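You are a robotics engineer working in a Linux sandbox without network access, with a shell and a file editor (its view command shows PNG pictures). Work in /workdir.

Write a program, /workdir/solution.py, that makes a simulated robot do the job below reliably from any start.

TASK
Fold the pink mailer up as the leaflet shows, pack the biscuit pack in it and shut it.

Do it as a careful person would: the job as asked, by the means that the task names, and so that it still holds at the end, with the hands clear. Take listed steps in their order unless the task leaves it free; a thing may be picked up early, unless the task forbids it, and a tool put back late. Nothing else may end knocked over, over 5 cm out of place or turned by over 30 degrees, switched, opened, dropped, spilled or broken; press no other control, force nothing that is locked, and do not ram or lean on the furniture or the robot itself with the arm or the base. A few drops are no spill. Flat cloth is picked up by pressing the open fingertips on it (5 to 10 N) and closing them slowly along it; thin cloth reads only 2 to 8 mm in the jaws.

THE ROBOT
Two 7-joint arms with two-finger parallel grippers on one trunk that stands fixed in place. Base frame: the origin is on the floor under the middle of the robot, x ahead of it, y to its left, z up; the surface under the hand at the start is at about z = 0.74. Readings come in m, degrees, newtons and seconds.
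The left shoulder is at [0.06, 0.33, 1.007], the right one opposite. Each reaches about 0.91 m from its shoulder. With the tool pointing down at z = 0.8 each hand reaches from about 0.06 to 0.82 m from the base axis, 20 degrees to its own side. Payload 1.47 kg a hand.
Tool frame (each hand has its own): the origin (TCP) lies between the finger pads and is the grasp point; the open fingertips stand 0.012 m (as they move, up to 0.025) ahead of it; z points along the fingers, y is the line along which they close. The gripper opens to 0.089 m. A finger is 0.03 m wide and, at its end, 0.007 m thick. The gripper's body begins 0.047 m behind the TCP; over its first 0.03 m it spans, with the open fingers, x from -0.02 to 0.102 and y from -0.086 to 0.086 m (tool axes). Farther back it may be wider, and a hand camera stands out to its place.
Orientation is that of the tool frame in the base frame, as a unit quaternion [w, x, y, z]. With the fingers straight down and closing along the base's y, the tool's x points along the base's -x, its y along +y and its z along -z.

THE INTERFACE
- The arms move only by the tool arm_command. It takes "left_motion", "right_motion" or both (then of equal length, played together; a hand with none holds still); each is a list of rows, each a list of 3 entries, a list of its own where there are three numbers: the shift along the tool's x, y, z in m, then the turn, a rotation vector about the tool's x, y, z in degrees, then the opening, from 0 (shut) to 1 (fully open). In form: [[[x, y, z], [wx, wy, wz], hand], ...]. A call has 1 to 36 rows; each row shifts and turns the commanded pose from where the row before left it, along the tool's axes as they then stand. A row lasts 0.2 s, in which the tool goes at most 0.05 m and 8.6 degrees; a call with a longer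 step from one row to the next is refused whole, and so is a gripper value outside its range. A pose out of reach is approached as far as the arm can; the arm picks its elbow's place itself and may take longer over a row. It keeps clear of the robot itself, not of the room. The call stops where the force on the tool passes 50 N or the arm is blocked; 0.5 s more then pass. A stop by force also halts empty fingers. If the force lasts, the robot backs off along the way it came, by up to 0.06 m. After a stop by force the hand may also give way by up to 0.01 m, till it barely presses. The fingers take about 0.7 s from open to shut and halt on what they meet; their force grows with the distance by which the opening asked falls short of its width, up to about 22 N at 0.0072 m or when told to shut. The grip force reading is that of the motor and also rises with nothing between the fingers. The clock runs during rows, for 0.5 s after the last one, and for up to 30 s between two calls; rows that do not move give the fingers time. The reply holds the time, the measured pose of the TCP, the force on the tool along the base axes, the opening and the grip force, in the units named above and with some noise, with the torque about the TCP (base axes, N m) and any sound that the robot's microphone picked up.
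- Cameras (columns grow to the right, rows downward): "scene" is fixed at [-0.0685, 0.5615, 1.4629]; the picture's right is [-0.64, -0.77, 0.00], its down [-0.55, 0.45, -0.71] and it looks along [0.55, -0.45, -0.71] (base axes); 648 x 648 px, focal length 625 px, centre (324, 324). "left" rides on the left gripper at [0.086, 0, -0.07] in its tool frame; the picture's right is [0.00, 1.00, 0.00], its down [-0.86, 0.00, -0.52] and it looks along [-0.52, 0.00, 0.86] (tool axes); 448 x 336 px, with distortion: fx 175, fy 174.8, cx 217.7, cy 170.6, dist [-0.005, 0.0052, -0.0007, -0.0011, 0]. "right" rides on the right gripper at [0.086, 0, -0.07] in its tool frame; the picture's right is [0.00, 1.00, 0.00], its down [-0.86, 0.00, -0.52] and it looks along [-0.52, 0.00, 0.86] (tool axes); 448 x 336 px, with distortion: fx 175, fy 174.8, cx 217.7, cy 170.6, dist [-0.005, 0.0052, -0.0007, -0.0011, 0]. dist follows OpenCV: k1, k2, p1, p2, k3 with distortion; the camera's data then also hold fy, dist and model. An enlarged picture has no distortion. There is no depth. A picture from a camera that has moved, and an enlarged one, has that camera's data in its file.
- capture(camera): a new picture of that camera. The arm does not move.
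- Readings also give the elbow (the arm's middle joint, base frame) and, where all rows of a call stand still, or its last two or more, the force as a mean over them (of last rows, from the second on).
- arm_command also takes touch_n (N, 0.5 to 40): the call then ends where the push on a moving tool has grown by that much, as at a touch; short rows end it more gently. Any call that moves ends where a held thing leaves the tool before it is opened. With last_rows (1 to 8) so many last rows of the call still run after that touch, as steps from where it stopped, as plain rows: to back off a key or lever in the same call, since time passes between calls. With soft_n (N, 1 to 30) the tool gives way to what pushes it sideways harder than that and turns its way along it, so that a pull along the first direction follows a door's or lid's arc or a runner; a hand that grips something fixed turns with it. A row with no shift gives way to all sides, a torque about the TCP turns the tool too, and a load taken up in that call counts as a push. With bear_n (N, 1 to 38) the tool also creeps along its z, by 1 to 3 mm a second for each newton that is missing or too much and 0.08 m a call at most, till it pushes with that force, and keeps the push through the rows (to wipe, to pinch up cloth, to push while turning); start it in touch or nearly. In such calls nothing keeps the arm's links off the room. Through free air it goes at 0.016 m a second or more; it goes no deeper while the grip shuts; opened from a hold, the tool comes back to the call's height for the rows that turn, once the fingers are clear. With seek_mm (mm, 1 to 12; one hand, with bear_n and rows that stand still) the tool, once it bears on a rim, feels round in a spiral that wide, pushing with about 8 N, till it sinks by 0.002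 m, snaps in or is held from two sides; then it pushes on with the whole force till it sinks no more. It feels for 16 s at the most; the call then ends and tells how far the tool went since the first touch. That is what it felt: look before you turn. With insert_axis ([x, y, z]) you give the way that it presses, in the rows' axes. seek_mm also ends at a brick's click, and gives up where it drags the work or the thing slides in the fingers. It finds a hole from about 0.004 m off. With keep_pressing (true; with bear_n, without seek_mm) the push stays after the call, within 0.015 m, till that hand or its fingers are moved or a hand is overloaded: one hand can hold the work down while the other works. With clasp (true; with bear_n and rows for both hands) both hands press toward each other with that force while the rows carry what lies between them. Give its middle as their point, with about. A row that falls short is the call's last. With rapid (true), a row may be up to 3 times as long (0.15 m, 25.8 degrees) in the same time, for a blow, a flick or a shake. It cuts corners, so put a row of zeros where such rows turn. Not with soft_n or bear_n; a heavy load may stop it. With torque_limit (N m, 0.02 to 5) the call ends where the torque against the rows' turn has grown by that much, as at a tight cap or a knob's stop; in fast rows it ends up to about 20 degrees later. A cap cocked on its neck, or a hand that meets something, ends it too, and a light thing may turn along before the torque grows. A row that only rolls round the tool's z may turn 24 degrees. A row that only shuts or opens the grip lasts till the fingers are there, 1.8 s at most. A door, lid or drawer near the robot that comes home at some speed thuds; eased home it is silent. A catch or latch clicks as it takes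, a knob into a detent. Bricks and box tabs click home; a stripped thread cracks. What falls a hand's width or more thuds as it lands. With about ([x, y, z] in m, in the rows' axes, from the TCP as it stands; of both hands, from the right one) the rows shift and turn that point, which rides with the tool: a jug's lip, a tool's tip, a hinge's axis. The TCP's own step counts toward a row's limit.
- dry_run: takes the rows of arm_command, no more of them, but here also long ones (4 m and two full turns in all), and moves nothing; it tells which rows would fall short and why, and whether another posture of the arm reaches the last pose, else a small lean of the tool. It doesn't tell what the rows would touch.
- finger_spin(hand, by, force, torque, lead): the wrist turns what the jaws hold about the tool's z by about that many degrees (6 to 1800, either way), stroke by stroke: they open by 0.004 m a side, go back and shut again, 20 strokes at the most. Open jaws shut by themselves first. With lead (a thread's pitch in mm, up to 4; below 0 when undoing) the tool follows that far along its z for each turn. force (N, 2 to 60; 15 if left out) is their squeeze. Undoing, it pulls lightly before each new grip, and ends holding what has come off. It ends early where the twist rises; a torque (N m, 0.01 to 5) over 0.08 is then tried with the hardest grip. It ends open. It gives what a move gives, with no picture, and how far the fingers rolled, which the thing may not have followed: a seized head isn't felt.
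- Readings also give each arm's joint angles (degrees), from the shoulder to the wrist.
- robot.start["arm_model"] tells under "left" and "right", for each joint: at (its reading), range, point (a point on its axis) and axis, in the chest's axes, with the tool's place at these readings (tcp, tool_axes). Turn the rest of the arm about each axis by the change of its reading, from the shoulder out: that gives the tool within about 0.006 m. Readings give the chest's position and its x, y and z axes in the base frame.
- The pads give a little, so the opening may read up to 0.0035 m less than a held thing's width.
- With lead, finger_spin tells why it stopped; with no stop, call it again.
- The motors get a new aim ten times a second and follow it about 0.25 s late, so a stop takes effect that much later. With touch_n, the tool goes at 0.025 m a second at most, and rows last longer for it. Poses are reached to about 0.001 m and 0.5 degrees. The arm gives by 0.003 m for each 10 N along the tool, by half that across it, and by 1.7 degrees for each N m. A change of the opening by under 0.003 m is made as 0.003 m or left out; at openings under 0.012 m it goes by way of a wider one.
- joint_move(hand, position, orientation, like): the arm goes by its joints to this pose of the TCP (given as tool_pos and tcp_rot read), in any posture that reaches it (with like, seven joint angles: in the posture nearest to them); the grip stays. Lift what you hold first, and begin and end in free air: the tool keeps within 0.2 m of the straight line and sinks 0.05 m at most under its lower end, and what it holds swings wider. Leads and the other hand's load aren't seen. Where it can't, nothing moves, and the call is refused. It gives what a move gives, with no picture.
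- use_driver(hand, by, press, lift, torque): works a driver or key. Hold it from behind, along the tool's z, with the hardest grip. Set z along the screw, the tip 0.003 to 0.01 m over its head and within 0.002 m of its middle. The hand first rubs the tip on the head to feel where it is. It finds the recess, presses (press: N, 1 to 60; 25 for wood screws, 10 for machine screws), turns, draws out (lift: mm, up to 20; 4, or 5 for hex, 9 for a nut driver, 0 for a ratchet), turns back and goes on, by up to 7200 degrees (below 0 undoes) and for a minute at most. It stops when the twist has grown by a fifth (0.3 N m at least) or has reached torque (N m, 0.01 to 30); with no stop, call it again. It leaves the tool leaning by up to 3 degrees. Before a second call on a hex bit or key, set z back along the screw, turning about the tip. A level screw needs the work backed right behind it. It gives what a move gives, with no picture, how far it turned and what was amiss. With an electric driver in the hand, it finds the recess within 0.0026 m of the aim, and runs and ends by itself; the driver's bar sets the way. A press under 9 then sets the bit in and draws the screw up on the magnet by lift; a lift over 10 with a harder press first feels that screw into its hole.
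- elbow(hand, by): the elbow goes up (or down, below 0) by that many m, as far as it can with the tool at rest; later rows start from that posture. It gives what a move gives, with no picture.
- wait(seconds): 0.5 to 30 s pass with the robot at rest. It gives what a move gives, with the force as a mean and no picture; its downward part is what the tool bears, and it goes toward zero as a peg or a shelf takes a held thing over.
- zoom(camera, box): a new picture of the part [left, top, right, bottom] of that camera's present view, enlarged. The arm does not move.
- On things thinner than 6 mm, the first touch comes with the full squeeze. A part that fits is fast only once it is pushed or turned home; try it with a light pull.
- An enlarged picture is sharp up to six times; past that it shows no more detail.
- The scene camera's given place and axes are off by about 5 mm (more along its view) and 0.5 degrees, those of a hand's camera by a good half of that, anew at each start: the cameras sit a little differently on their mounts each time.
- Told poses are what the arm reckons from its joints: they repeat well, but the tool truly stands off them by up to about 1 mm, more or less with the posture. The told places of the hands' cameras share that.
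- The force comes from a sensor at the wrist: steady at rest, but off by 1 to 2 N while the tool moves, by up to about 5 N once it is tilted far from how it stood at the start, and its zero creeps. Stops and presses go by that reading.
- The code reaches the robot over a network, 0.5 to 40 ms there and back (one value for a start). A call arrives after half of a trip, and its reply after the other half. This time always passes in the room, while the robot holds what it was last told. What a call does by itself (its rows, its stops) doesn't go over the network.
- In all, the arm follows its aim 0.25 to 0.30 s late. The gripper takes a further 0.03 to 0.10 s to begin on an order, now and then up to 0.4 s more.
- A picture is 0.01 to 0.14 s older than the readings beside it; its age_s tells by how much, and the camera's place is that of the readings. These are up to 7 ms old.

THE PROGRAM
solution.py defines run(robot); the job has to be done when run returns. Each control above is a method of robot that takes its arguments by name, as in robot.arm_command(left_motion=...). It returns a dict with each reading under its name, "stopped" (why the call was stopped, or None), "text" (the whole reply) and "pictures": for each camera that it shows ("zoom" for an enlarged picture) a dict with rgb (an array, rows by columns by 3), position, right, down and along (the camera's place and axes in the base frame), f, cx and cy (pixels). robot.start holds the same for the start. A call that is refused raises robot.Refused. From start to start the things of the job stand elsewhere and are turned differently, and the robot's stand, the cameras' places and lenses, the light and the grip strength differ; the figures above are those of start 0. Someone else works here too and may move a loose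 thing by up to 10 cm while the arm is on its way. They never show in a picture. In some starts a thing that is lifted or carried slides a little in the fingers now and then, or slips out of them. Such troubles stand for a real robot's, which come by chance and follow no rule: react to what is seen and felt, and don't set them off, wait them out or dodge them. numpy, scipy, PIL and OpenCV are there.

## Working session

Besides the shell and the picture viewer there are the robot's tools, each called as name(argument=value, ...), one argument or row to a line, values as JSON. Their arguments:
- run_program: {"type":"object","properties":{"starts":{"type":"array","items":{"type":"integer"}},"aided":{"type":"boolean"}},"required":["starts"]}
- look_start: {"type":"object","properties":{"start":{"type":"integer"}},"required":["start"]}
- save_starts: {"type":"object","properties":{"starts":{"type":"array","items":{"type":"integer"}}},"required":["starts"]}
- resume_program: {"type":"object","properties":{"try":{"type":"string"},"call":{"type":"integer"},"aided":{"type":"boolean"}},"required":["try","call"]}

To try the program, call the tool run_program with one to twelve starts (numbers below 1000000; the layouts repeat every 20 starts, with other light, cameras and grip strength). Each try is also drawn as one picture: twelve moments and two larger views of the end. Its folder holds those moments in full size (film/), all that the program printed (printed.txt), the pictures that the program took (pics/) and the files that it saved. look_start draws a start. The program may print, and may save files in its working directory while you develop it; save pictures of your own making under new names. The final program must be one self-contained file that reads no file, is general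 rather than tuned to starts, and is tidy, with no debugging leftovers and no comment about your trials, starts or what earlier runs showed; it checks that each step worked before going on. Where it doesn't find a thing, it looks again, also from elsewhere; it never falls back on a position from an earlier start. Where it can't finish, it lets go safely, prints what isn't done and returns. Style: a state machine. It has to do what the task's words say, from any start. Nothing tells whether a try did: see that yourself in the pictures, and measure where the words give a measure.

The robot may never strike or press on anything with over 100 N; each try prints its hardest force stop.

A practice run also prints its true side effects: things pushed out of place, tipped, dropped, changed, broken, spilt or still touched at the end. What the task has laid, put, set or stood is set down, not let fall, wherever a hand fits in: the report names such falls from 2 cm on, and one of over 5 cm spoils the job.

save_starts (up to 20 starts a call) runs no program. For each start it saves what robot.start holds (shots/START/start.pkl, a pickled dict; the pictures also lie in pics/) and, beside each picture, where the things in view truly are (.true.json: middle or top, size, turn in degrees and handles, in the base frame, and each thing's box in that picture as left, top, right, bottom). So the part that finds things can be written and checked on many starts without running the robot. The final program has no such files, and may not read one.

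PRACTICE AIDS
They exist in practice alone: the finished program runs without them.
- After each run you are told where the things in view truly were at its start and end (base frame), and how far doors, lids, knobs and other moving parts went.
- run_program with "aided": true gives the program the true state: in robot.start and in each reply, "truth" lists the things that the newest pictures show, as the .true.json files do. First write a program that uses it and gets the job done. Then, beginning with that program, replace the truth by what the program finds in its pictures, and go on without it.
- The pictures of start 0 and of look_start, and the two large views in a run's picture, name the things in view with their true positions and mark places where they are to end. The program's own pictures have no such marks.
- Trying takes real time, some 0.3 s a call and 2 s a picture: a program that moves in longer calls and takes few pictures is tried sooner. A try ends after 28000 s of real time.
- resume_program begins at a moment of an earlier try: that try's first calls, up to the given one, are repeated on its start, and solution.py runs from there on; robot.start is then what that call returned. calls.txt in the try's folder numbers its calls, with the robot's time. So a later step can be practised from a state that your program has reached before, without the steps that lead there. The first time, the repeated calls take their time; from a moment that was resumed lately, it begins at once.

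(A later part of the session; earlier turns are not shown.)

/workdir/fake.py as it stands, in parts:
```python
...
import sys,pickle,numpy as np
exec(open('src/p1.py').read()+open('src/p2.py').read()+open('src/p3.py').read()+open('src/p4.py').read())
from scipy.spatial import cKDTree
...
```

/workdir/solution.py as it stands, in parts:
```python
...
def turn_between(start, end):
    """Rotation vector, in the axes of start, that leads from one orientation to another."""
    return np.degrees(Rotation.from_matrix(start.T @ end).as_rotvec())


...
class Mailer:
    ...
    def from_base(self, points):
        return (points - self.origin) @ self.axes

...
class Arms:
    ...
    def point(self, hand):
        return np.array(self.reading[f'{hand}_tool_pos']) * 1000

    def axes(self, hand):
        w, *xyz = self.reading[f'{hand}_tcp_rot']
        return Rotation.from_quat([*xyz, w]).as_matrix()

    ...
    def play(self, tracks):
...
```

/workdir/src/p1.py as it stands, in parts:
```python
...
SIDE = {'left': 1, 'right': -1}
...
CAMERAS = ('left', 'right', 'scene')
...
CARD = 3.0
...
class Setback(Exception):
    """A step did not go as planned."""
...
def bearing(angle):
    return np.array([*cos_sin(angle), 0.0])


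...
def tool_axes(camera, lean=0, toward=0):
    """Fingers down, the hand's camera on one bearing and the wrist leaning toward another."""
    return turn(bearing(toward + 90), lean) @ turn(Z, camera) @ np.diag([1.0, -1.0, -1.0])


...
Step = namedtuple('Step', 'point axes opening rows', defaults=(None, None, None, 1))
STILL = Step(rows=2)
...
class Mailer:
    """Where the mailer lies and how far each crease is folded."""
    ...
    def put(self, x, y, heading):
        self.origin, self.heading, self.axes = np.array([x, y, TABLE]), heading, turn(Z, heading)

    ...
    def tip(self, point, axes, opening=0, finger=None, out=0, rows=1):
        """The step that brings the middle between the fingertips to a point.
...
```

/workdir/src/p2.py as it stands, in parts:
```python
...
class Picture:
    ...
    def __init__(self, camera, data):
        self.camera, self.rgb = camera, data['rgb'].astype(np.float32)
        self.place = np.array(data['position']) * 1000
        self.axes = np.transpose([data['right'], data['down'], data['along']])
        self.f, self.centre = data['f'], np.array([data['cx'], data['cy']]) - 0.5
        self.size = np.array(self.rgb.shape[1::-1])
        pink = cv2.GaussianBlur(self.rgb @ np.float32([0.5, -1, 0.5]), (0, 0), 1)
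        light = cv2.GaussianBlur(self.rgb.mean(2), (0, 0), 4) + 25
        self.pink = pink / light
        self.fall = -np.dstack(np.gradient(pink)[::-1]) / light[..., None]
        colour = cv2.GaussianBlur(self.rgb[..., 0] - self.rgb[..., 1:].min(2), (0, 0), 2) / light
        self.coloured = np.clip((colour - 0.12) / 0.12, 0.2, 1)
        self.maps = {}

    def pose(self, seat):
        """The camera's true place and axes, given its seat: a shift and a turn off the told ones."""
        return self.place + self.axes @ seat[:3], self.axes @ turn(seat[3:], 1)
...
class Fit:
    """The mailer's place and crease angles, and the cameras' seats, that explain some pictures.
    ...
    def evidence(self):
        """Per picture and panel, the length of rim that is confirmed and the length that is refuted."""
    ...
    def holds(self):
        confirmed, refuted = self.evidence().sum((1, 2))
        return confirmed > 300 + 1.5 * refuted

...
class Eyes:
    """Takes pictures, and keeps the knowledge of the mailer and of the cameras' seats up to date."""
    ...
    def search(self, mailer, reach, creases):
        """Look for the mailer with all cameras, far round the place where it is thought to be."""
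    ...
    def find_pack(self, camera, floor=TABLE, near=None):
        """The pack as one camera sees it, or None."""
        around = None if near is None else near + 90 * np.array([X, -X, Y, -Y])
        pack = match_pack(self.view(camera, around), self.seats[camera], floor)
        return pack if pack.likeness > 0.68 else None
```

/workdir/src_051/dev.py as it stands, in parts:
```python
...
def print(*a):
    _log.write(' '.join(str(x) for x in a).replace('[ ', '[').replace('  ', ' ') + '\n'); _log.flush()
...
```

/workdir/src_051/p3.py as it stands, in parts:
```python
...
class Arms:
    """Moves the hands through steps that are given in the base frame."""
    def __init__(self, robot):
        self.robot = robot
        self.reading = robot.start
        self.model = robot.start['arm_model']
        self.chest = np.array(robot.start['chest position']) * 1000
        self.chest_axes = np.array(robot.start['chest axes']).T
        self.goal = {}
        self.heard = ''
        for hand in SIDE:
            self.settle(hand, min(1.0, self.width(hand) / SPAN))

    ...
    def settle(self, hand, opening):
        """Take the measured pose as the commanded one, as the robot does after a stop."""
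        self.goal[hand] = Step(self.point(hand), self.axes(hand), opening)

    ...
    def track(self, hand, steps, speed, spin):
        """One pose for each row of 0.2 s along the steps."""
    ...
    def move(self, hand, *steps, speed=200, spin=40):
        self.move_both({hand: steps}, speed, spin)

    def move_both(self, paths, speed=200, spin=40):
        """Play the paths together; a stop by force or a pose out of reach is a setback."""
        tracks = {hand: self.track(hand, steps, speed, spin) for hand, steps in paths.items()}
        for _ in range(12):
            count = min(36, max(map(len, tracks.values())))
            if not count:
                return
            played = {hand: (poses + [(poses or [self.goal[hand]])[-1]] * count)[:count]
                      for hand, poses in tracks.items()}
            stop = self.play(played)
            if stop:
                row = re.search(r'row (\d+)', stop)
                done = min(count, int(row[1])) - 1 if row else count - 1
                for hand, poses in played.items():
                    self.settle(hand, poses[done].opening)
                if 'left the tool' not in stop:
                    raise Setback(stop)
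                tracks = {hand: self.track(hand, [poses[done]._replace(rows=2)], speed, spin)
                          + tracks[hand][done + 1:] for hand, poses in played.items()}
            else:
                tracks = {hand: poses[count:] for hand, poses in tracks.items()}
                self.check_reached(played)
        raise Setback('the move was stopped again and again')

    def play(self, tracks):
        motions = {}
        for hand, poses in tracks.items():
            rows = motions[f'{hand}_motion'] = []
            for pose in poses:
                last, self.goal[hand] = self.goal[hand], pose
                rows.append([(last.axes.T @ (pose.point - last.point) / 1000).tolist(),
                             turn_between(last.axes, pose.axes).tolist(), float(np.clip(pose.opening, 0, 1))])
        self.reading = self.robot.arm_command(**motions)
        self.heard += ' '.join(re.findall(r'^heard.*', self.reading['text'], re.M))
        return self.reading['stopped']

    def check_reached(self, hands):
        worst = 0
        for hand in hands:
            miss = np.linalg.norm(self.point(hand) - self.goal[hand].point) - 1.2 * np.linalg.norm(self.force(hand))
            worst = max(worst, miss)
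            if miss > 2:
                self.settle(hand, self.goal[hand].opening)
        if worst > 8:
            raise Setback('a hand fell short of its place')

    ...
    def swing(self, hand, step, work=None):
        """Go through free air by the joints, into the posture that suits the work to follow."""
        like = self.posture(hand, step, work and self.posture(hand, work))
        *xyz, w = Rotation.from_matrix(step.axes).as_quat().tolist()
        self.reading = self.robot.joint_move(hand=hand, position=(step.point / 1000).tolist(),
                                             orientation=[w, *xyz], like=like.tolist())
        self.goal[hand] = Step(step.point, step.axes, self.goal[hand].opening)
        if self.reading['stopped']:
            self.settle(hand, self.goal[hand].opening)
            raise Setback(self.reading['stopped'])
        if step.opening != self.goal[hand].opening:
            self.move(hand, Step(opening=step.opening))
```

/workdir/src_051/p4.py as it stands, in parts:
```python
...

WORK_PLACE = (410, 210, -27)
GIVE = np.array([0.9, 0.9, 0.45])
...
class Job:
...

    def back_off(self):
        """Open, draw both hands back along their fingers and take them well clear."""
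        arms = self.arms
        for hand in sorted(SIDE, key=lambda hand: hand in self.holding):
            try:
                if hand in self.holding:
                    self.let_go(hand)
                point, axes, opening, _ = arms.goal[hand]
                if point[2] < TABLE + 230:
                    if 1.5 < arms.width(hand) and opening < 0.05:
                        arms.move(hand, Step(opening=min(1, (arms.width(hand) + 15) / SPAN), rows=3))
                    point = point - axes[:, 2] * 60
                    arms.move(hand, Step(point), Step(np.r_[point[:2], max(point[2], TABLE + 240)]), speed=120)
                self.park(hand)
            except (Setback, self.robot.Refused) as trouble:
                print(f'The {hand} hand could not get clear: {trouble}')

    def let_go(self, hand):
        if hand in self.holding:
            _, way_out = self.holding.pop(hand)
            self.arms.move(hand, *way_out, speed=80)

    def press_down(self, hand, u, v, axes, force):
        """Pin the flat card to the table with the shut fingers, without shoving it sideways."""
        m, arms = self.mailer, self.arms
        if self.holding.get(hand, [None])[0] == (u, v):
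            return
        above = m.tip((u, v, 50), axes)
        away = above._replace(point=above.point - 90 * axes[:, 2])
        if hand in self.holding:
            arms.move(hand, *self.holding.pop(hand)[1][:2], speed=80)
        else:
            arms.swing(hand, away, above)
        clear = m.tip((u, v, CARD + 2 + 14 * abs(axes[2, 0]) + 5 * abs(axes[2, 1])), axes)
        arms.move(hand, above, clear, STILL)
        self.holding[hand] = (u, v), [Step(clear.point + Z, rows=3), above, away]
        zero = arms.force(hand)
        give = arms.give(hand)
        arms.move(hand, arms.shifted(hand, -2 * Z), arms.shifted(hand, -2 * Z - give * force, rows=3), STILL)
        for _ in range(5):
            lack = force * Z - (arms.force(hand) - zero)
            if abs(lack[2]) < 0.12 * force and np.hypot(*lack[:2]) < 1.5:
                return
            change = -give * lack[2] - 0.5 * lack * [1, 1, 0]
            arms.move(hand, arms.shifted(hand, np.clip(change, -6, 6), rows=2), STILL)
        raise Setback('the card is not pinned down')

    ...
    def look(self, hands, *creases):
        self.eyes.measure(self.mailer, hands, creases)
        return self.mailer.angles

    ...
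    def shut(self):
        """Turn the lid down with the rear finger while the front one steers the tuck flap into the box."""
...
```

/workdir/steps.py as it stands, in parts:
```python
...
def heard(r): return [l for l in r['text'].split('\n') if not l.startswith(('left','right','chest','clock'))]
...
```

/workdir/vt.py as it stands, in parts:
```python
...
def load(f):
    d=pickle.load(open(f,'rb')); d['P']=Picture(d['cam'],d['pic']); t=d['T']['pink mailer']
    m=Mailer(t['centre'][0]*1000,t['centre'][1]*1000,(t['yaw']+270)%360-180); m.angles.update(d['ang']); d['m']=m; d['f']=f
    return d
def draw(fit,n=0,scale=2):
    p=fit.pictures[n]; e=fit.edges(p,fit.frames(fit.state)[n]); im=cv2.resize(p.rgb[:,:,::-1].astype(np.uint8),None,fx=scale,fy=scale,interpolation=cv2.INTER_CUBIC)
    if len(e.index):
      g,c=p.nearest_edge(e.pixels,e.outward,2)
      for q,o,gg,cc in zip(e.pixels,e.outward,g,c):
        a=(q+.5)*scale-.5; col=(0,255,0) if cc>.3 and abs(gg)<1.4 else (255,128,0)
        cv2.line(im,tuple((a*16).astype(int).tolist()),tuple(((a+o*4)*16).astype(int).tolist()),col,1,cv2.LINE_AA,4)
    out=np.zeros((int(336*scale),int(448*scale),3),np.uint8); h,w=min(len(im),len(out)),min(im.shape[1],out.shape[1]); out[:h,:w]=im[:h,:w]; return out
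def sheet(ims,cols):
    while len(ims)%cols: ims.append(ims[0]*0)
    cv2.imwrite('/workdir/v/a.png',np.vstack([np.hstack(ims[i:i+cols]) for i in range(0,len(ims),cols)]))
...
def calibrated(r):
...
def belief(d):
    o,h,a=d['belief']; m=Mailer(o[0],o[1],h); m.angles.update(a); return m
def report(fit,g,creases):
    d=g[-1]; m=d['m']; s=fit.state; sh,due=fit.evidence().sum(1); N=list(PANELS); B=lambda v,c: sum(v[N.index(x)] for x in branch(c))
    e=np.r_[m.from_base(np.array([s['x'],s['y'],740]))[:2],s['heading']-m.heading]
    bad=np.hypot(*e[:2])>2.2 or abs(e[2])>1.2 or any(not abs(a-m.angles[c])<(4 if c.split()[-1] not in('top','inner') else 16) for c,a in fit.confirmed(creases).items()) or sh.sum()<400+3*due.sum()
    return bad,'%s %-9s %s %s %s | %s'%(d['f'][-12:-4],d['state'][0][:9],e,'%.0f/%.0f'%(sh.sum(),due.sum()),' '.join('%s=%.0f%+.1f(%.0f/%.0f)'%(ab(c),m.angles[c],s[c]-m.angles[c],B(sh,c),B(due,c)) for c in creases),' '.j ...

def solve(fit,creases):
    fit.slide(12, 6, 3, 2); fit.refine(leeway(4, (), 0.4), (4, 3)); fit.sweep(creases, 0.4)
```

View /workdir/start0/pics/000_scene.png

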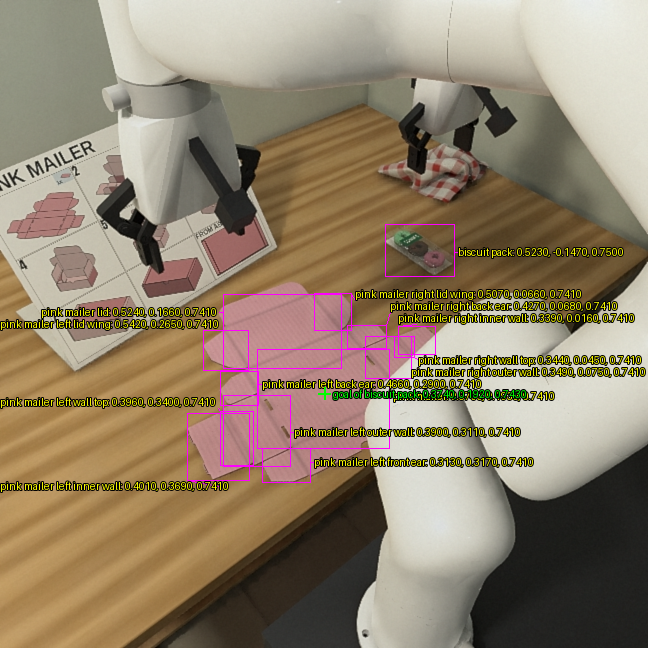

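```bash
cd /workdir && export OMP_NUM_THREADS=1 && sed -i 's/pack.likeness > 0.68/pack.likeness > 0.62/' src/p2.py && cat > /tmp/a.py <<'E'
exec(open('/workdir/vt.py').read())
for r in sys.argv[1:]:
  seats,G=calibrated(r); nb=0; t0=time.time()
  for g in G:
    cr=g[0]['tag'][1]; m=belief(g[0]); true=g[-1]['m']
    cr=[c for c in cr if not (c.split()[-1] in('top','inner') and true.angles[c.split()[0]+' top']>70)]
    fit=Fit([d['P'] for d in g],m,seats); solve(fit,cr); bad,o=report(fit,g,cr)
    if bad: nb+=1; print(o)
  print(r,nb,len(G),'%.1fs each'%((time.time()-t0)/len(G)))
E
(python /tmp/a.py runs/051_start26 runs/051_start33 runs/051_start39 > /tmp/o1 2>&1 & python /tmp/a.py runs/051_start44 runs/051_start52 runs/051_start67 > /tmp/o2 2>&1; wait; cat /tmp/o1 /tmp/o2)
```

```text
t26/v020 crease_ba [-0.4  0.1 -0.4] 1166/405 F=-0+0.6(380/91) B=0-0.4(338/203) | 
t26/v035 crease_ba [ 0.2  0.7 -0.5] 1249/416 B=19-0.2(312/129) | 
t26/v038 crease_fr [ 0.2  0.7 -0.5] 1246/405 F=1+0.4(402/102) B=19-0.1(312/125) | 
t26/v059 crease_fr [0.4 0.4 0.2] 1217/419 F=1+0.4(407/101) B=18+0.1(263/122) | 
t26/v081 crease_fr [-0.2  0.5  0.2] 1170/433 F=1+0.6(396/110) B=18-0.1(217/113) | 
t26/v094 crease_fr [ 0.1  0.4 -0.2] 1362/661 F=17-0.1(491/129) B=18-0.1(292/126) | 
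t26/v102 fold_fron [-0.3  0.2 -0. ] 1836/716 F=87-0.1(920/144) B=18-0.1(325/157) | 
t26/v116 fold_back [0.4 1.3 0.2] 840/154 F=87+1.0(161/37) B=89-0.9(291/61) L=1+1.9(238/41) | RBE+4
t26/v124 carry     [-0.2  0.8  0. ] 1276/329 B=86-0.1(507/47) L=1+0.0(399/31) | 
t26/v125 fold_ear  [-0.3  0.7  0. ] 1248/319 B=86-0.4(503/38) L=1+0.3(397/23) LBE=-19-0.6(74/0) | 
t26/v132 fold_ear  [ 0.1  0.4 -0. ] 1231/370 B=80-0.6(523/68) L=1+0.6(401/13) LBE=93+2.9(86/30) | 
t26/v133 fold_ear  [0.2 0.2 0. ] 1195/359 F=90+1.5(305/182) L=1+0.2(392/12) LFE=-13+4.8(21/77) | 
t26/v140 fold_ear  [0.1 0.2 0. ] 1217/309 F=90+1.7(360/121) L=1+0.1(390/12) LFE=92+4.2(67/18) | 
t26/v155 fold_ear  [-0.6 -1.4 -0.2] 1611/367 F=90+0.6(429/211) L=1+0.0(527/10) RFE=-12+0.9(39/62) | 
t26/v189 roll_side [-0.  -0.7 -0.1] 1376/394 L=1-0.2(528/85) RO=90+0.7(124/26) | RFE+3 RBE+4
t26/v241 fold_wing [ 0.7  0.9 -0.3] 1215/279 L=-1-1.0(612/45) RW=93-0.0(233/0) | 
t26/v242 fold_tuck [ 0.7  0.8 -0.2] 1193/285 L=-1-1.0(609/45) T=1+0.4(228/13) | 
t26/v285 shut      [-0.1  0.3  0.1] 1615/82 L=91+1.6(523/2) T=88-1.2(0/2) | 
t26/v287 shut      [-0.1 -0.   0. ] 3004/208 L=91+1.8(1000/0) T=88+4.9(0/0) | 
runs/051_start26 19 35 2.1s each
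t33/v021 crease_ba [ 0.7 -0.5  0.4] 1165/354 F=-0+0.2(364/72) B=0-0.2(358/180) | 
t33/v035 crease_ba [-0.5  0.1  0.5] 1271/330 B=19-0.2(339/98) | 
t33/v038 crease_fr [-0.5  0.1  0.5] 1283/332 F=1+0.2(393/80) B=19-0.1(354/97) | 
t33/v051 crease_fr [-0.1  0.3  1. ] 1364/476 F=19+0.7(440/92) B=19-0.3(340/92) | 
t33/v059 fold_fron [ 0.4 -0.4  0.9] 1840/503 F=85-0.2(917/88) B=19-0.5(340/102) | 
t33/v074 fold_back [1.2 1.  1.1] 767/161 F=85+0.7(138/44) B=89-1.4(244/70) L=1+2.0(188/55) | RBE+4
t33/v091 fold_ear  [1.  1.1 0.8] 1176/215 F=90+1.2(291/95) L=1-0.0(380/12) LFE=-10+2.2(22/51) | 
t33/v219 pack      [3.  0.9 0.7] 974/110 L=-25-0.3(462/36) T=55+1.5(167/6) | 
t33/v243 shut      [-1.   1.   0.7] 1606/85 L=91+1.3(613/1) T=88-5.1(89/1) | 
t33/v245 shut      [0.  0.6 0.7] 2922/196 L=91+1.5(1153/3) T=88-5.4(157/3) | 
runs/051_start33 10 33 2.3s each
t39/v020 crease_ba [ 0.4 -1.2 -0. ] 1209/424 F=-0-0.2(368/90) B=0-0.4(375/219) | 
t39/v034 crease_ba [-0.3 -0.7 -0. ] 1271/384 B=19-0.4(298/97) | 
t39/v037 crease_fr [-0.3 -0.7 -0. ] 1270/380 F=1-0.2(414/84) B=19-0.2(287/106) | 
t39/v049 crease_fr [ 0.3 -0.4 -0.7] 1344/514 F=18+0.4(469/95) B=19-0.5(293/52) | 
t39/v057 fold_fron [ 0.7 -0.7 -0.7] 1834/525 F=86-0.1(908/101) B=19-0.5(336/86) | 
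t39/v088 fold_ear  [ 0.7  1.  -0.2] 1193/298 B=79-0.4(491/84) L=1+0.5(359/34) LBE=92+3.2(89/32) | 
t39/v089 fold_ear  [ 0.5  0.8 -0.2] 1156/268 F=90+1.2(286/96) L=1+0.3(356/28) LFE=-11-1.3(16/31) | 
t39/v145 roll_side [ 0.3 -0.1 -0.3] 1402/359 L=1-0.5(501/86) RO=90+1.9(130/19) | RFE+3 RBE+4
t39/v197 fold_wing [ 1.  -0.  -0.1] 1204/308 L=-1-1.0(609/42) RW=96+0.1(244/0) | 
t39/v198 fold_tuck [ 1.3 -0.1 -0.2] 1196/313 L=-1-1.1(593/60) T=1+0.5(208/7) | 
t39/v241 shut      [ 0.7  0.4 -0.1] 1623/101 L=91+1.2(622/6) T=88-5.1(93/6) | 
t39/v243 shut      [ 0.5  0.1 -0.2] 2982/242 L=91+1.5(1007/5) T=88-1.1(0/5) | 
runs/051_start39 12 33 2.5s each
t44/v020 crease_ba [-0.1 -0.9 -0.4] 1178/335 F=-0-0.6(383/65) B=0-0.3(362/156) | 
t44/v035 crease_ba [-0.5 -0.4 -0.4] 1282/339 B=19+0.1(350/124) | 
t44/v038 crease_fr [-0.5 -0.5 -0.4] 1290/340 F=1-0.6(418/70) B=19+0.2(340/134) | 
t44/v049 crease_fr [ 0.3 -0.9 -0.2] 1298/588 F=19+0.1(461/96) B=19-0.3(329/121) | 
t44/v057 fold_fron [ 0.1 -0.4 -0.2] 1855/599 F=86+0.1(941/87) B=19-0.3(366/174) | 
t44/v072 fold_back [-0.9  1.3  0.1] 768/187 F=86+0.9(132/56) B=88-0.2(294/36) L=1+0.9(230/29) | 
t44/v081 fold_ear  [-0.5 -0.3  0.1] 1160/256 B=85-0.6(480/49) L=1+0.7(384/22) LBE=-16-0.2(66/4) | 
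t44/v089 fold_ear  [-0.4  0.8  0.1] 1095/268 F=90+1.1(279/103) L=1+0.2(356/22) LFE=-11+4.9(19/48) | 
t44/v183 fold_wing [-0.1 -1.1 -0. ] 1066/225 L=-1+0.2(511/56) LW=93+1.0(185/23) | 
t44/v261 shut      [ 0.5  0.3 -0.2] 1610/96 L=92+1.1(607/2) T=88-5.0(88/2) | 
t44/v263 shut      [ 0.3 -0.1 -0.2] 3023/155 L=92+1.6(986/0) T=88-1.0(0/0) | 
runs/051_start44 11 37 2.1s each
t52/v020 crease_ba [ 0.6 -0.5  0.1] 1135/379 F=-0+1.1(361/111) B=0-0.2(334/160) | 
t52/v034 crease_ba [-0.6  0.5  0.1] 1211/450 B=18-0.1(327/169) | 
t52/v037 crease_fr [-0.5  0.3  0.1] 1197/453 F=1+0.6(391/113) B=18+0.1(320/163) | 
t52/v049 crease_fr [-0.4  0.3  0.6] 1340/713 F=19+0.5(457/129) B=18-0.3(333/193) | 
t52/v057 fold_fron [0.6 0.7 0.5] 1870/709 F=86+0.1(928/117) B=18-0.3(380/184) | 
t52/v071 fold_back [1.8 1.2 0.6] 783/175 F=86+1.1(148/42) B=90-1.1(254/78) L=-0+2.0(216/44) | LBE+5 RBE+6
t52/v079 carry     [1.3 1.8 0.8] 1252/290 B=88-0.1(495/44) L=-0-0.0(395/29) | 
t52/v080 fold_ear  [1.4 1.8 0.8] 1231/295 B=88-0.0(490/44) L=-0-0.3(393/25) LBE=-21-0.4(73/0) | 
t52/v087 fold_ear  [1.  1.6 0.8] 1172/357 B=80-0.6(479/88) L=-0+0.5(366/38) LBE=93+3.7(78/30) | 
t52/v088 fold_ear  [1.  1.4 0.8] 1139/334 F=90+1.5(295/162) L=-0+0.1(368/26) LFE=-12+4.9(22/76) | 
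t52/v095 fold_ear  [1.  1.3 0.8] 1180/278 F=89+1.5(345/105) L=-0-0.1(382/14) LFE=93+3.9(60/22) | 
t52/v110 fold_ear  [-0.8 -0.7  0.6] 1575/314 F=90+0.6(462/143) L=-0+0.2(528/25) RFE=-12+1.3(46/52) | 
t52/v146 roll_side [-0.7  0.2  0.5] 1361/326 L=1-0.3(501/114) RO=90+0.7(122/27) | RFE+4 RBE+4
t52/v175 roll_side [1.9 0.2 0.7] 985/216 L=0+0.4(433/28) LO=90+0.5(123/27) | LFE+3 LBE+4
t52/v219 pack      [2.6 0.7 0.6] 977/143 L=-25-0.6(458/67) T=55+1.8(168/6) | 
t52/v243 shut      [-0.6  0.6  0.8] 1590/110 L=92+1.6(526/0) T=88-0.2(3/0) | 
t52/v245 shut      [0.4 0.1 0.8] 2974/198 L=92+1.8(1145/5) T=88-5.8(158/5) | 
runs/051_start52 17 33 2.2s each
t67/v020 crease_ba [ 0.4 -0.2 -0.4] 1115/419 F=-0+0.1(366/95) B=0-0.8(316/201) | 
t67/v034 crease_ba [ 0.2 -0.  -0.4] 1226/443 B=19-0.2(313/191) | 
t67/v037 crease_fr [ 0.3 -0.1 -0.4] 1251/433 F=1+0.1(395/108) B=19-0.3(322/182) | 
t67/v048 crease_fr [-0.2 -0.9 -0.6] 1294/739 F=18-0.4(454/140) B=19+0.0(351/149) | 
t67/v056 fold_fron [-0.9  0.1 -1.1] 1811/737 F=85+0.8(902/125) B=19+0.2(381/210) | 
t67/v070 fold_back [-1.3  2.2 -0.8] 708/214 F=85+0.6(126/45) B=89-0.4(252/73) L=1+1.4(193/61) | 
t67/v086 fold_ear  [-0.8  1.  -0.7] 1185/311 B=80-0.5(486/83) L=1+0.8(372/22) LBE=93+3.8(77/37) | 
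t67/v087 fold_ear  [-1.2  0.9 -0.6] 1140/298 F=90+1.2(310/128) L=1+0.2(367/18) LFE=-8+1.2(33/69) | 
t67/v094 fold_ear  [-1.1  0.7 -0.6] 1158/261 F=90+1.3(342/85) L=1+0.3(365/22) LFE=93+4.0(61/21) | 
t67/v133 raise_sid [ 1.4 -1.1 -0.9] 1622/407 RO=45+0.2(214/19) RT=22-0.7(150/6) RI=2+0.6(150/4) | 
t67/v145 roll_side [ 1.7  0.5 -0.8] 1275/412 L=1-0.5(485/120) RO=90+2.0(121/30) | RBE+5
t67/v152 raise_sid [-1.9  1.3 -0.6] 1127/201 B=88-0.4(450/72) L=1+0.4(393/23) | 
t67/v162 raise_sid [-0.7  1.3 -0.5] 1143/271 LO=45-0.0(163/16) LT=22-0.4(114/9) LI=2+1.2(114/9) | 
t67/v173 roll_side [-1.3  1.1 -0.5] 965/211 L=0+0.4(408/36) LO=90+2.3(121/21) | 
t67/v182 fold_wing [-2.   0.4 -0.6] 1052/220 L=-0+0.2(498/41) LW=94+1.5(178/9) | 
t67/v197 fold_wing [ 1.6 -0.4 -0.9] 1157/314 L=1-0.9(527/111) RW=94-0.7(220/12) | 
t67/v198 fold_tuck [ 1.5 -0.4 -0.9] 1137/332 L=1-0.8(520/123) T=1+1.6(189/42) | 
t67/v217 pack      [-2.2  0.7 -0.5] 983/134 L=-25-0.3(459/66) T=55+1.6(164/10) | 
t67/v241 shut      [ 1.4  0.3 -0.7] 1607/96 L=91+1.8(524/2) T=88+0.9(1/2) | 
t67/v243 shut      [-0.   0.6 -0.6] 2933/224 L=91+2.0(970/9) T=88+1.9(0/6) | 
runs/051_start67 20 33 2.2s each
```

```bash
cd /workdir && export OMP_NUM_THREADS=1 && cat > /tmp/c.py <<'E'
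exec(open('/workdir/vt.py').read())
seats,G=calibrated('runs/051_start67'); ims=[]
for g in G:
    if g[-1]['f'][-8:-4] in('v048','v086','v070'):
        cr=g[0]['tag'][1]; fit=Fit([d['P'] for d in g],belief(g[0]),seats); solve(fit,cr); print(fit.evidence().sum(2))
        ims+=[draw(fit,n,1.7) for n in range(len(g))]
sheet(ims,2)
E
python /tmp/c.py
```

```text
[[559.3 735.2]
 [647.3  91.8]]
[[708.1]
 [214.2]]
[[1184.8]
 [ 311.3]]
```

View /workdir/v/a.png

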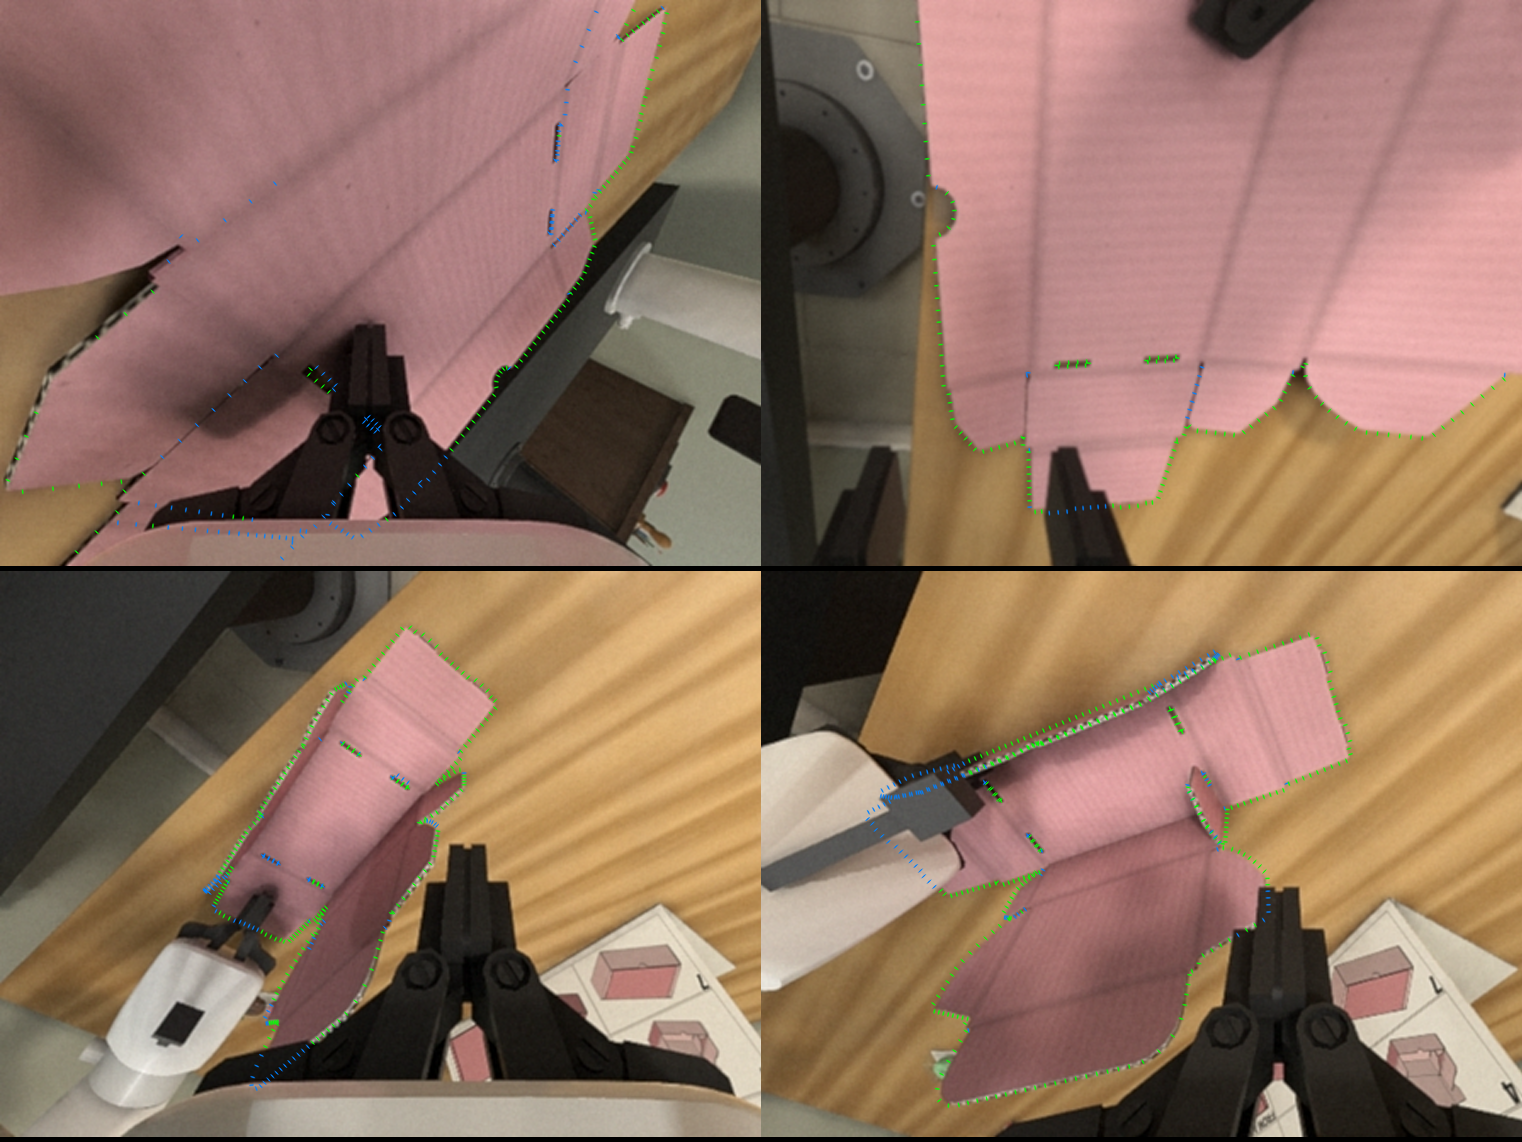

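```bash
cd /workdir && export OMP_NUM_THREADS=1 && python - <<'E'
s=open('src/p2.py').read()
s=s.replace("""        self.coloured = np.clip((colour - 0.12) / 0.12, 0.2, 1)
""","""        self.coloured = np.clip((colour - 0.12) / 0.12, 0.2, 1)
        if camera in SIDE:
            own_hand = np.arange(self.size[1]) > self.centre[1] + 0.72 * self.f
            self.coloured[own_hand] = 0
""")
open('src/p2.py','w').write(s)
E
cat > /tmp/a.py <<'E'
exec(open('/workdir/vt.py').read())
rng=np.random.default_rng(1); out=[]
for r in sys.argv[1:]:
  seats,G=calibrated(r)
  for g in G:
    cr=g[0]['tag'][1]; true=g[-1]['m']
    cr=[c for c in cr if not (c.split()[-1] in('top','inner') and true.angles[c.split()[0]+' top']>70)]
    for k in range(2):
        m=belief(g[0])
        if k:
            d=rng.uniform(15,60)*bearing(rng.uniform(0,360)); m.put(*(m.origin+d)[:2],m.heading+rng.uniform(-8,8))
        fit=Fit([d['P'] for d in g],m,seats); solve(fit,cr); s=fit.state
        e=np.hypot(s['x']-true.origin[0],s['y']-true.origin[1]); 
        out.append((g[-1]['f'][-12:-4],k,e,s['heading']-true.heading,*fit.evidence().sum((1,2))))
pickle.dump(out,open('/tmp/h%s.pkl'%sys.argv[1][-2:],'wb'))
E
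(python /tmp/a.py runs/051_start26 runs/051_start52 > /tmp/o1 2>&1 & python /tmp/a.py runs/051_start44 runs/051_start67 > /tmp/o2 2>&1; wait; cat /tmp/o1 /tmp/o2); python - <<'E'
import pickle,numpy as np
o=pickle.load(open('/tmp/h26.pkl','rb'))+pickle.load(open('/tmp/h44.pkl','rb'))
good=[x for x in o if x[2]<3.5 and abs(x[3])<1.6]; bad=[x for x in o if x not in good]
f=lambda x:'%s k%d e%.0f h%.0f %.0f/%.0f'%x
print(len(good),len(bad))
for x in sorted(good,key=lambda x:(x[4]-300)/(x[5]+1))[:5]: print('good',f(x),'%.2f'%((x[4]-300)/(x[5]+1)))
for x in sorted(bad,key=lambda x:-(x[4]-300)/(x[5]+1))[:14]: print('bad ',f(x),'%.2f'%((x[4]-300)/(x[5]+1)))
E
```

```text
185 91
good t26/v081 k1 e1 h0 1155/440 1.94
good t67/v048 k0 e1 h-1 1294/489 2.03
good t67/v070 k1 e3 h-1 706/199 2.03
good t67/v070 k0 e3 h-1 708/197 2.06
good t26/v081 k0 e1 h0 1170/419 2.07
bad  t52/v243 k1 e14 h1 1072/526 1.47
bad  t67/v243 k1 e15 h-1 1792/1226 1.22
bad  t52/v245 k1 e15 h1 1762/1272 1.15
bad  t67/v094 k1 e6 h-1 818/618 0.84
bad  t26/v285 k1 e40 h0 845/829 0.66
bad  t26/v287 k1 e48 h0 1317/1698 0.60
bad  t52/v175 k1 e8 h1 710/689 0.59
bad  t67/v241 k1 e45 h-0 770/810 0.58
bad  t67/v227 k1 e22 h-0 703/854 0.47
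bad  t26/v167 k1 e13 h-0 783/1035 0.47
bad  t52/v109 k1 e14 h1 766/1098 0.42
bad  t44/v135 k1 e14 h-0 735/1133 0.38
bad  t44/v229 k1 e27 h-1 671/1013 0.37
bad  t44/v261 k1 e5 h-5 543/665 0.36
```

```bash
cd /workdir && grep -h "heard" runs/051_*/log.txt | sed 's/^ *[0-9]* //' | sort | uniq -c; sed -n '/crease_front/,/fold_front/p' runs/051_start26/log.txt | cut -c1-150 | head -48
```

```text
     12 heard: click, click
== crease_front call 35 t=55
 jm r [73  2  0 130 -7 47 -12] [-5 0 5 0 0 0 0]
 look 38 300 161 -1 t0 
  40 r [-11.7 -0.2  0.9] w46.8
 STOP 41 stopped in row 3 (right hand): the held thing left the tool; the commanded pose is now the measured one
Setback in "crease front": a hand fell short of its place
 jm l [-22 -21  0 132  0 69 118] [-2 0 2 0 1 0 -1]
 jm r [ 28 -18  0 126  0  72 -102] [1 0 -1 0 0 0 0]
== crease_front call 50 t=81
 jm l [ 8 -3  0 140 37 69 -50] [0 0 0 0 0 0 0]
  53 l [-1.1 -5.6 34.1] w0.0
  54 l [-0.6 1.5 27.1] w0.0
  55 l [-0.1 -0.4 26.5] w0.0
 jm r [73  2  0 130 -7 47 -12] [-10  0 10  0 -1  0  0]
 look 59 302 161 -1 t0 
  61 r [-11.7 -0.8  0.8] w47.3
  62 r [-13.9  0.5  0.9] w47.6
 STOP 63 stopped in row 4 (right hand): the held thing left the tool; the commanded pose is now the measured one
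Setback in "crease front": a hand fell short of its place
 jm l [-22 -21  0 132  0 69 118] [-2 0 2 0 1 0 -1]
 jm r [ 28 -18  0 126  0  72 -102] [0 0 0 0 0 0 0]
== crease_front call 72 t=122
 jm l [ 8 -2  0 139 37 69 -50] [0 0 0 0 0 0 0]
  75 l [-0.7 -6. 34. ] w0.0
  76 l [-1.6 1.4 27.9] w0.0
  77 l [0.2 -0.7 26.7] w0.0
 jm r [73  2  0 130 -7 47 -12] [-10  0 10  0 -1  0  0]
 look 81 306 161 0 t0 
  83 r [-14.7  0.1  3.5] w48.1
  84 r [-13.4 -2.5  5. ] w47.6
  85 r [-8.4 -1.1 2.8] w46.3
  89 l [0.2 -6.8 37.4] w0.0
  90 l [-1.2 2.3 23.8] w0.0
  91 l [-0.2 -2.1 28.7] w0.0
  92 l [-0.8 0.1 29.2] w0.0
 look 94 307 161 1 t0 F=17
== fold_front call 94 t=159
```

```bash
cd /workdir && ls runs/051_start26 | grep -v pkl; sed -n 39,45p runs/051_start26/calls.txt | cut -c1-400
```

```text
calls.txt
film
film.png
log.txt
pics
printed.txt
solution.py
39 57.5 s arm_command
40 59.5 s arm_command
41 60.9 s arm_command
42 64.7 s arm_command
43 65.9 s arm_command
44 67.3 s arm_command
45 69.1 s arm_command
```

```bash
cd /workdir && cp runs/051_start26/solution.py solution.py && cat >> solution.py <<'E'
RESUME="/workdir/runs/051_start26/s035.pkl"
def HOOK(job):
    a=job.arms; play=a.play
    def p(tr):
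        s=play(tr); m=job.mailer
        if 'right' in tr: print('   goal',m.from_base(a.goal['right'].point),'at',m.from_base(a.point('right')),'rot',turn_between(a.goal['right'].axes,a.axes('right')),'n',len(tr['right']))
        if s: print(a.reading['text'][:900]); job.stopped=1
        elif getattr(job,'stopped',0): print(a.reading['text'][:500]); raise SystemExit
        return s
    a.play=p
E
```

```text
(no output)
```

resume_program(
  try="051_start26",
  call=35,
  aided=true,
)

```text
start 26: the program ran to its end; ended at 65 s after 7 calls; force stops 0; side effects: mailer is still touched; picture: runs/052_start26/film.png
truly, at the start (base frame, m): pink mailer middle [0.301, 0.161, 0.741], turned -91.0 degrees; biscuit pack middle [0.439, -0.167, 0.75], turned 147.0 degrees; pink mailer inside top [0.305, 0.161, 0.743], turned -91.0 degrees; pink mailer left lid wing middle [0.46, 0.259, 0.741], turned to 0.0 degrees (shut 90.0, open 0.0); pink mailer left back ear middle [0.381, 0.272, 0.741], turned to 0.0 degrees (shut 90.0, open 0.0); pink mailer left wall top middle [0.304, 0.311, 0.741], turned to 0.0 degrees (shut 90.0, open 0.0); pink mailer left inner wall middle [0.304, 0.34, 0.741], turned to 0.0 degrees (shut 90.0, open 0.0); pink mailer left outer wall middle [0.303, 0.281, 0.741], turned to -0.0 degrees (shut 90.0, open 0.0); pink mailer lid middle [0.457, 0.158, 0.741], turned to -0.0 degrees (shut 90.0, open 0.0); pink mailer right lid wing middle [0.456, 0.057, 0.741], turned to 0.0 degrees (shut 90.0, open 0.0); pink mailer back wall middle [0.38, 0.159, 0.741], turned to -0.0 degrees (shut 90.0, open 0.0); pink mailer right back ear middle [0.376, 0.047, 0.741], turned to 0.0 degrees (shut 90.0, open 0.0); pink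 mailer tuck flap middle [0.531, 0.156, 0.741], turned to -0.0 degrees (shut 90.0, open 0.0); pink mailer right inner wall middle [0.297, -0.018, 0.741], turned to 0.0 degrees (shut 90.0, open 0.0); pink mailer right wall top middle [0.297, 0.011, 0.741], turned to 0.0 degrees (shut 90.0, open 0.0); pink mailer right outer wall middle [0.298, 0.041, 0.741], turned to -0.0 degrees (shut 90.0, open 0.0)
truly, at the end (base frame, m): pink mailer middle [0.303, 0.162, 0.741], turned -91.0 degrees; biscuit pack middle [0.439, -0.167, 0.75], turned 147.0 degrees; pink mailer inside top [0.307, 0.161, 0.743], turned -91.0 degrees; pink mailer back wall middle [0.381, 0.161, 0.75], turned to 18.5 degrees (shut 90.0, open 0.0); pink mailer right front ear middle [0.224, 0.05, 0.742], turned to 0.0 degrees (shut 90.0, open 0.0); pink mailer right outer wall middle [0.301, 0.042, 0.742], turned to 0.8 degrees (shut 90.0, open 0.0); pink mailer right back ear middle [0.378, 0.048, 0.75], turned to 0.6 degrees (shut 90.0, open 0.0); pink mailer front wall middle [0.224, 0.162, 0.742], turned to 1.2 degrees (shut 90.0, open 0.0); pink mailer right wall top middle [0.301, 0.012, 0.742], turned to -0.0 degrees (shut 90.0, open 0.0); pink mailer lid middle [0.454, 0.16, 0.775], turned to -0.1 degrees (shut 90.0, open 0.0); pink mailer right inner wall middle [0.301, -0.018, 0.743], turned to -0.0 degrees (shut 90.0, open 0.0); pink mailer right lid wing middle [0.454, 0.059, 0.775], turned to 0.4 degrees (shut 90.0, open 0.0); pink mailer left back ear middle [0.38, 0.273, 0.75], turned to 0.1 degrees (shut 90.0, open 0.0); pink mailer left outer wall middle [0.304, 0.281, 0.742], turned to 0.6 degrees (shut 90.0, open 0.0); pink mailer left front ear middle [0.226, 0.275, 0.742], turned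 to -0.0 degrees (shut 90.0, open 0.0); pink mailer left lid wing middle [0.456, 0.261, 0.775], turned to 0.1 degrees (shut 90.0, open 0.0)
truly, parts that move: pink mailer left lid wing turns from 90 (shut) to 0 (open) degrees: 0 at the start, 0 to 0.1 on the way, 0.1 at the end; pink mailer left back ear turns from 90 (shut) to 0 (open) degrees: 0 at the start, 0 to 0.1 on the way, 0.1 at the end; pink mailer left wall top turns from 90 (shut) to 0 (open) degrees: 0 at the start, 0 to 0 on the way, 0 at the end; pink mailer left inner wall turns from 90 (shut) to 0 (open) degrees: 0 at the start, 0 to 0 on the way, 0 at the end; pink mailer left outer wall turns from 90 (shut) to 0 (open) degrees: -0 at the start, -0 to 2.6 on the way, 0.6 at the end; pink mailer lid turns from 90 (shut) to 0 (open) degrees: -0 at the start, -0.1 to 0.2 on the way, -0.1 at the end; pink mailer right lid wing turns from 90 (shut) to 0 (open) degrees: 0 at the start, 0 to 0.4 on the way, 0.4 at the end; pink mailer back wall turns from 90 (shut) to 0 (open) degrees: -0 at the start, -0 to 51.1 on the way, 18.5 at the end
```

```bash
cd /workdir && cat runs/052*/log.txt | cut -c1-260
```

```text
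== crease_front call 35 t=55
 jm r [73  2  0 130 -7 47 -12] [-5 0 5 0 0 0 0]
 look 38 300 161 -1 t0 B=19
  goal [-90.1 -66.  26.5] at [-90.8 -66.  27.1] rot [0.1 0.1 -0.2] n 6
  40 r [-12.  -1.4  1.4] w46.8
  goal [-74.7 -66.  25. ] at [-82.9 -66.5 24. ] rot [0.6 -0.1 -0.5] n 7
 STOP 41 stopped in row 3 (right hand): the held thing left the tool; the commanded pose is now the measured one
  goal [-59.6 -66.  59.6] at [-81. -67. 30.] rot [0.8 -0.1 -0.4] n 17
clock: 60.9
left_tool_pos: [0.3264, 0.1178, 0.7643]
left_tcp_rot: [0.329, 0.893, -0.293, -0.097]
left_contact_force: [0.3, 0.3, 2.3]
left_wrist_torque: [0.0, 0.03, 0.0]
left_width: 0.0
left_gripper_force: 17.0
left_joint angles: [11.6, 12.0, 7.4, 145.8, 52.6, 49.1, -62.1]
left_elbow: [0.1681, 0.3009, 1.2829]
right_tool_pos: [0.2178, 0.0954, 0.77]
right_tcp_rot: [0.027, 0.71, 0.703, 0.025]
right_contact_force: [-0.1, 0.3, 0.0]
right_wrist_torque: [-0.04, -0.02, -0.01]
right_width: 0.0439
right_gripper_force: 0.1
right_joint angles: [68.7, 16.7, 1.8, 133.2, -9.3, 29.3, -10.9]
right_elbow: [0.1069, -0.204, 1.2733]
right joints allow a turn about the tool's z of: [230.0, -200.0]
chest position: [-0.0, 0.0, 1.007]
chest axes: [[1.0, 0.0, 0.0], [0.0, 1.0, 0.0], [0.0, 0.0, 1.0]]
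stopped in row 3 (right hand): the held thing left the tool; the commanded pose is now the measured one
  goal [-59.6 -66.  59.6] at [-59.9 -65.6 60.1] rot [-0. -0.1 0. ] n 16
clock: 64.7
left_tool_pos: [0.3263, 0.1177, 0.7642]
left_tcp_rot: [0.329, 0.892, -0.293, -0.097]
left_contact_force: [0.2, 0.8, 2.6]
left_mean force: [0.27, 0.68, 2.55]
left_wrist_torque: [0.0, 0.02, 0.0]
left_width: 0.0
left_gripper_force: 16.7
left_joint angles: [11.6, 12.0, 7.4, 145.7, 52.5, 49.0, -62.0]
left_elbow: [0.1681, 0.3009, 1.2829]
right_tool_pos: [0.239, 0.0965, 0.8001]
right_tcp_rot: [0.032, 0.713, 0.7, 0.03]
right_contact_force: [-0.1, 0.5, 0.1]
right_mean force: [-0.04, 0.44, 0.1
end t=65 303 162 -1 t0 
```

```bash
cd /workdir && python - <<'E'
s=open('src/p2.py').read()
s=s.replace("confirmed > 300 + 1.5 * refuted","confirmed > 300 + 1.6 * refuted")
if not s.endswith('\n'): s+='\n'
open('src/p2.py','w').write(s.rstrip('\n')+'\n\n\n')

s=open('src/p3.py').read()
a=s.index("    def move_both("); b=s.index("    def check_reached")
s=s[:a]+'''    def move_both(self, paths, speed=200, spin=40):
        """Play the paths together; a stop by force or a pose out of reach is a setback.

        The robot also stops where card that touched both fingers comes free. That is no mishap,
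        so both hands take up their poses again and go on.
        """
        tracks = {hand: self.track(hand, steps, speed, spin) for hand, steps in paths.items()}
        for _ in range(12):
            count = min(36, max(map(len, tracks.values())))
            if not count:
                return
            poses = {hand: tracks.get(hand, []) for hand in SIDE}
            poses = {hand: (row + [(row or [self.goal[hand]])[-1]] * count)[:count] for hand, row in poses.items()}
            stop = self.play({hand: poses[hand] for hand in tracks})
            if not stop:
                self.check_reached(tracks)
                tracks = {hand: track[count:] for hand, track in tracks.items()}
                continue
            row = re.search(r'row (\\d+)', stop)
            done = min(count, int(row[1])) - 1 if row else count - 1
            for hand in SIDE:
                self.settle(hand, poses[hand][done].opening)
            if self.loaded or 'left the tool' not in stop:
                raise Setback(stop)
            tracks = {hand: self.track(hand, [poses[hand][done]._replace(rows=3)], speed, spin)
                      + tracks.get(hand, [])[done + 1:] for hand in SIDE}
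        raise Setback('the move was stopped again and again')

    def feel(self, hand, step, speed):
        """Go slowly toward a pose; tells whether something stopped the hand on the way."""
        stop = self.play({hand: self.track(hand, [step], speed, 40)}, touch_n=6)
        if stop:
            for each in SIDE:
                self.settle(each, self.goal[each].opening)
        return bool(stop)

    def play(self, tracks, **options):
        for hand, poses in tracks.items():
            rows = options[f'{hand}_motion'] = []
            for last, pose in zip([self.goal[hand], *poses], poses):
                rows.append([(last.axes.T @ (pose.point - last.point) / 1000).tolist(),
                             turn_between(last.axes, pose.axes).tolist(), float(np.clip(pose.opening, 0, 1))])
        self.reading = self.robot.arm_command(**options)
        self.goal.update({hand: poses[-1] for hand, poses in tracks.items()})
        self.clicks += ' '.join(re.findall(r'^heard.*', self.reading['text'], re.M)).count('click')
        return self.reading['stopped']

'''+s[b:]
s=s.replace("        self.heard = ''\n","        self.clicks = 0\n        self.loaded = False\n")
s=s.replace("""        if self.reading['stopped']:
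            self.settle(hand, self.goal[hand].opening)
            raise Setback""","""        if self.reading['stopped']:
            for each in SIDE:
                self.settle(each, self.goal[each].opening)
            raise Setback""")
open('src/p3.py','w').write(s.rstrip('\n')+'\n\n\n')

s=open('src/p4.py').read()
def sub(old,new,cnt=1):
    global s
    assert s.count(old)>=1,old
    assert cnt==0 or s.count(old)==cnt,(old,s.count(old))
    s=s.replace(old,new)
def cut(a,b,new):
    global s
    i=s.index(a); j=s.index(b,i); s=s[:i]+new+s[j:]

cut("WORK_PLACE =","    def back_off",'''SEARCH_MIDDLE = (380, 130, 0)
WORK_PLACE = (410, 210, -27)
POSTS = [{'left': ((400, 470, 1000), 140), 'right': ((400, -150, 1020), 130)},
         {'left': ((330, 330, 1070), 150), 'right': ((340, -110, 1050), 185)},
         {'left': ((480, 430, 1050), 90), 'right': ((470, -40, 1060), 100)}]
GIVE = np.array([0.9, 0.9, 0.45])
PACK_SIZE = np.array([130, 50, 21])
TRIES = 5


class Job:
    """The state machine. A state does one step, checks it and returns the state to go on with."""

    def __init__(self, robot):
        self.robot = robot
        self.arms = Arms(robot)
        self.eyes = Eyes(robot, self.arms)
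        self.mailer = Mailer(*SEARCH_MIDDLE)
        self.loose = set()
        self.level = None
        self.holding = {}
        self.tries = Counter()

    def run(self, state=('survey',), lost=True):
        while state:
            name = ' '.join(state).replace('_', ' ')
            self.tries[state] += 1
            if self.tries[state] > TRIES:
                print(f'Not done: the step "{name}" and all that follow it, up to shutting the packed mailer.')
                break
            try:
                if lost:
                    self.find_mailer()
                lost = False
                state = getattr(self, state[0])(*state[1:])
            except (Setback, self.robot.Refused) as trouble:
                print(f'Setback in "{name}": {trouble}')
                self.back_off()
                lost = True
        else:
            print('The mailer is folded, packed and shut.')
        self.back_off()

    # ---- places, holds and looks

    def park(self, hand, post=POSTS[0]):
        point, camera = post[hand]
        self.arms.swing(hand, Step(np.array(point, float), tool_axes(camera), 0))

''')
sub('''            _, way_out = self.holding.pop(hand)
            self.arms.move(hand, *way_out, speed=80)
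''','''            _, way_out = self.holding.pop(hand)
            self.arms.loaded = False
            self.arms.move(hand, *way_out, speed=80)
''')
cut("        above = m.tip((u, v, 50), axes)","        self.holding[hand] = (u, v)",'''
        def over(height, back=0):
            step = m.tip((u, v, height), axes)
            return step._replace(point=step.point - back * axes[:, 2])

        if hand in self.holding:
            arms.move(hand, *self.holding.pop(hand)[1][:2], speed=80)
        else:
            arms.swing(hand, over(50, 90), over(50))
        if not self.holding and hand == 'left':
            arms.move(hand, over(50))
            self.look(CAMERAS[:2])
        clear = over(CARD + 2 + 14 * abs(axes[2, 0]) + 5 * abs(axes[2, 1]))
        arms.move(hand, over(50), clear, STILL)
''')
open('/tmp/p4_tmp.py','w').write(s)
E
```

```text
(no output)
```

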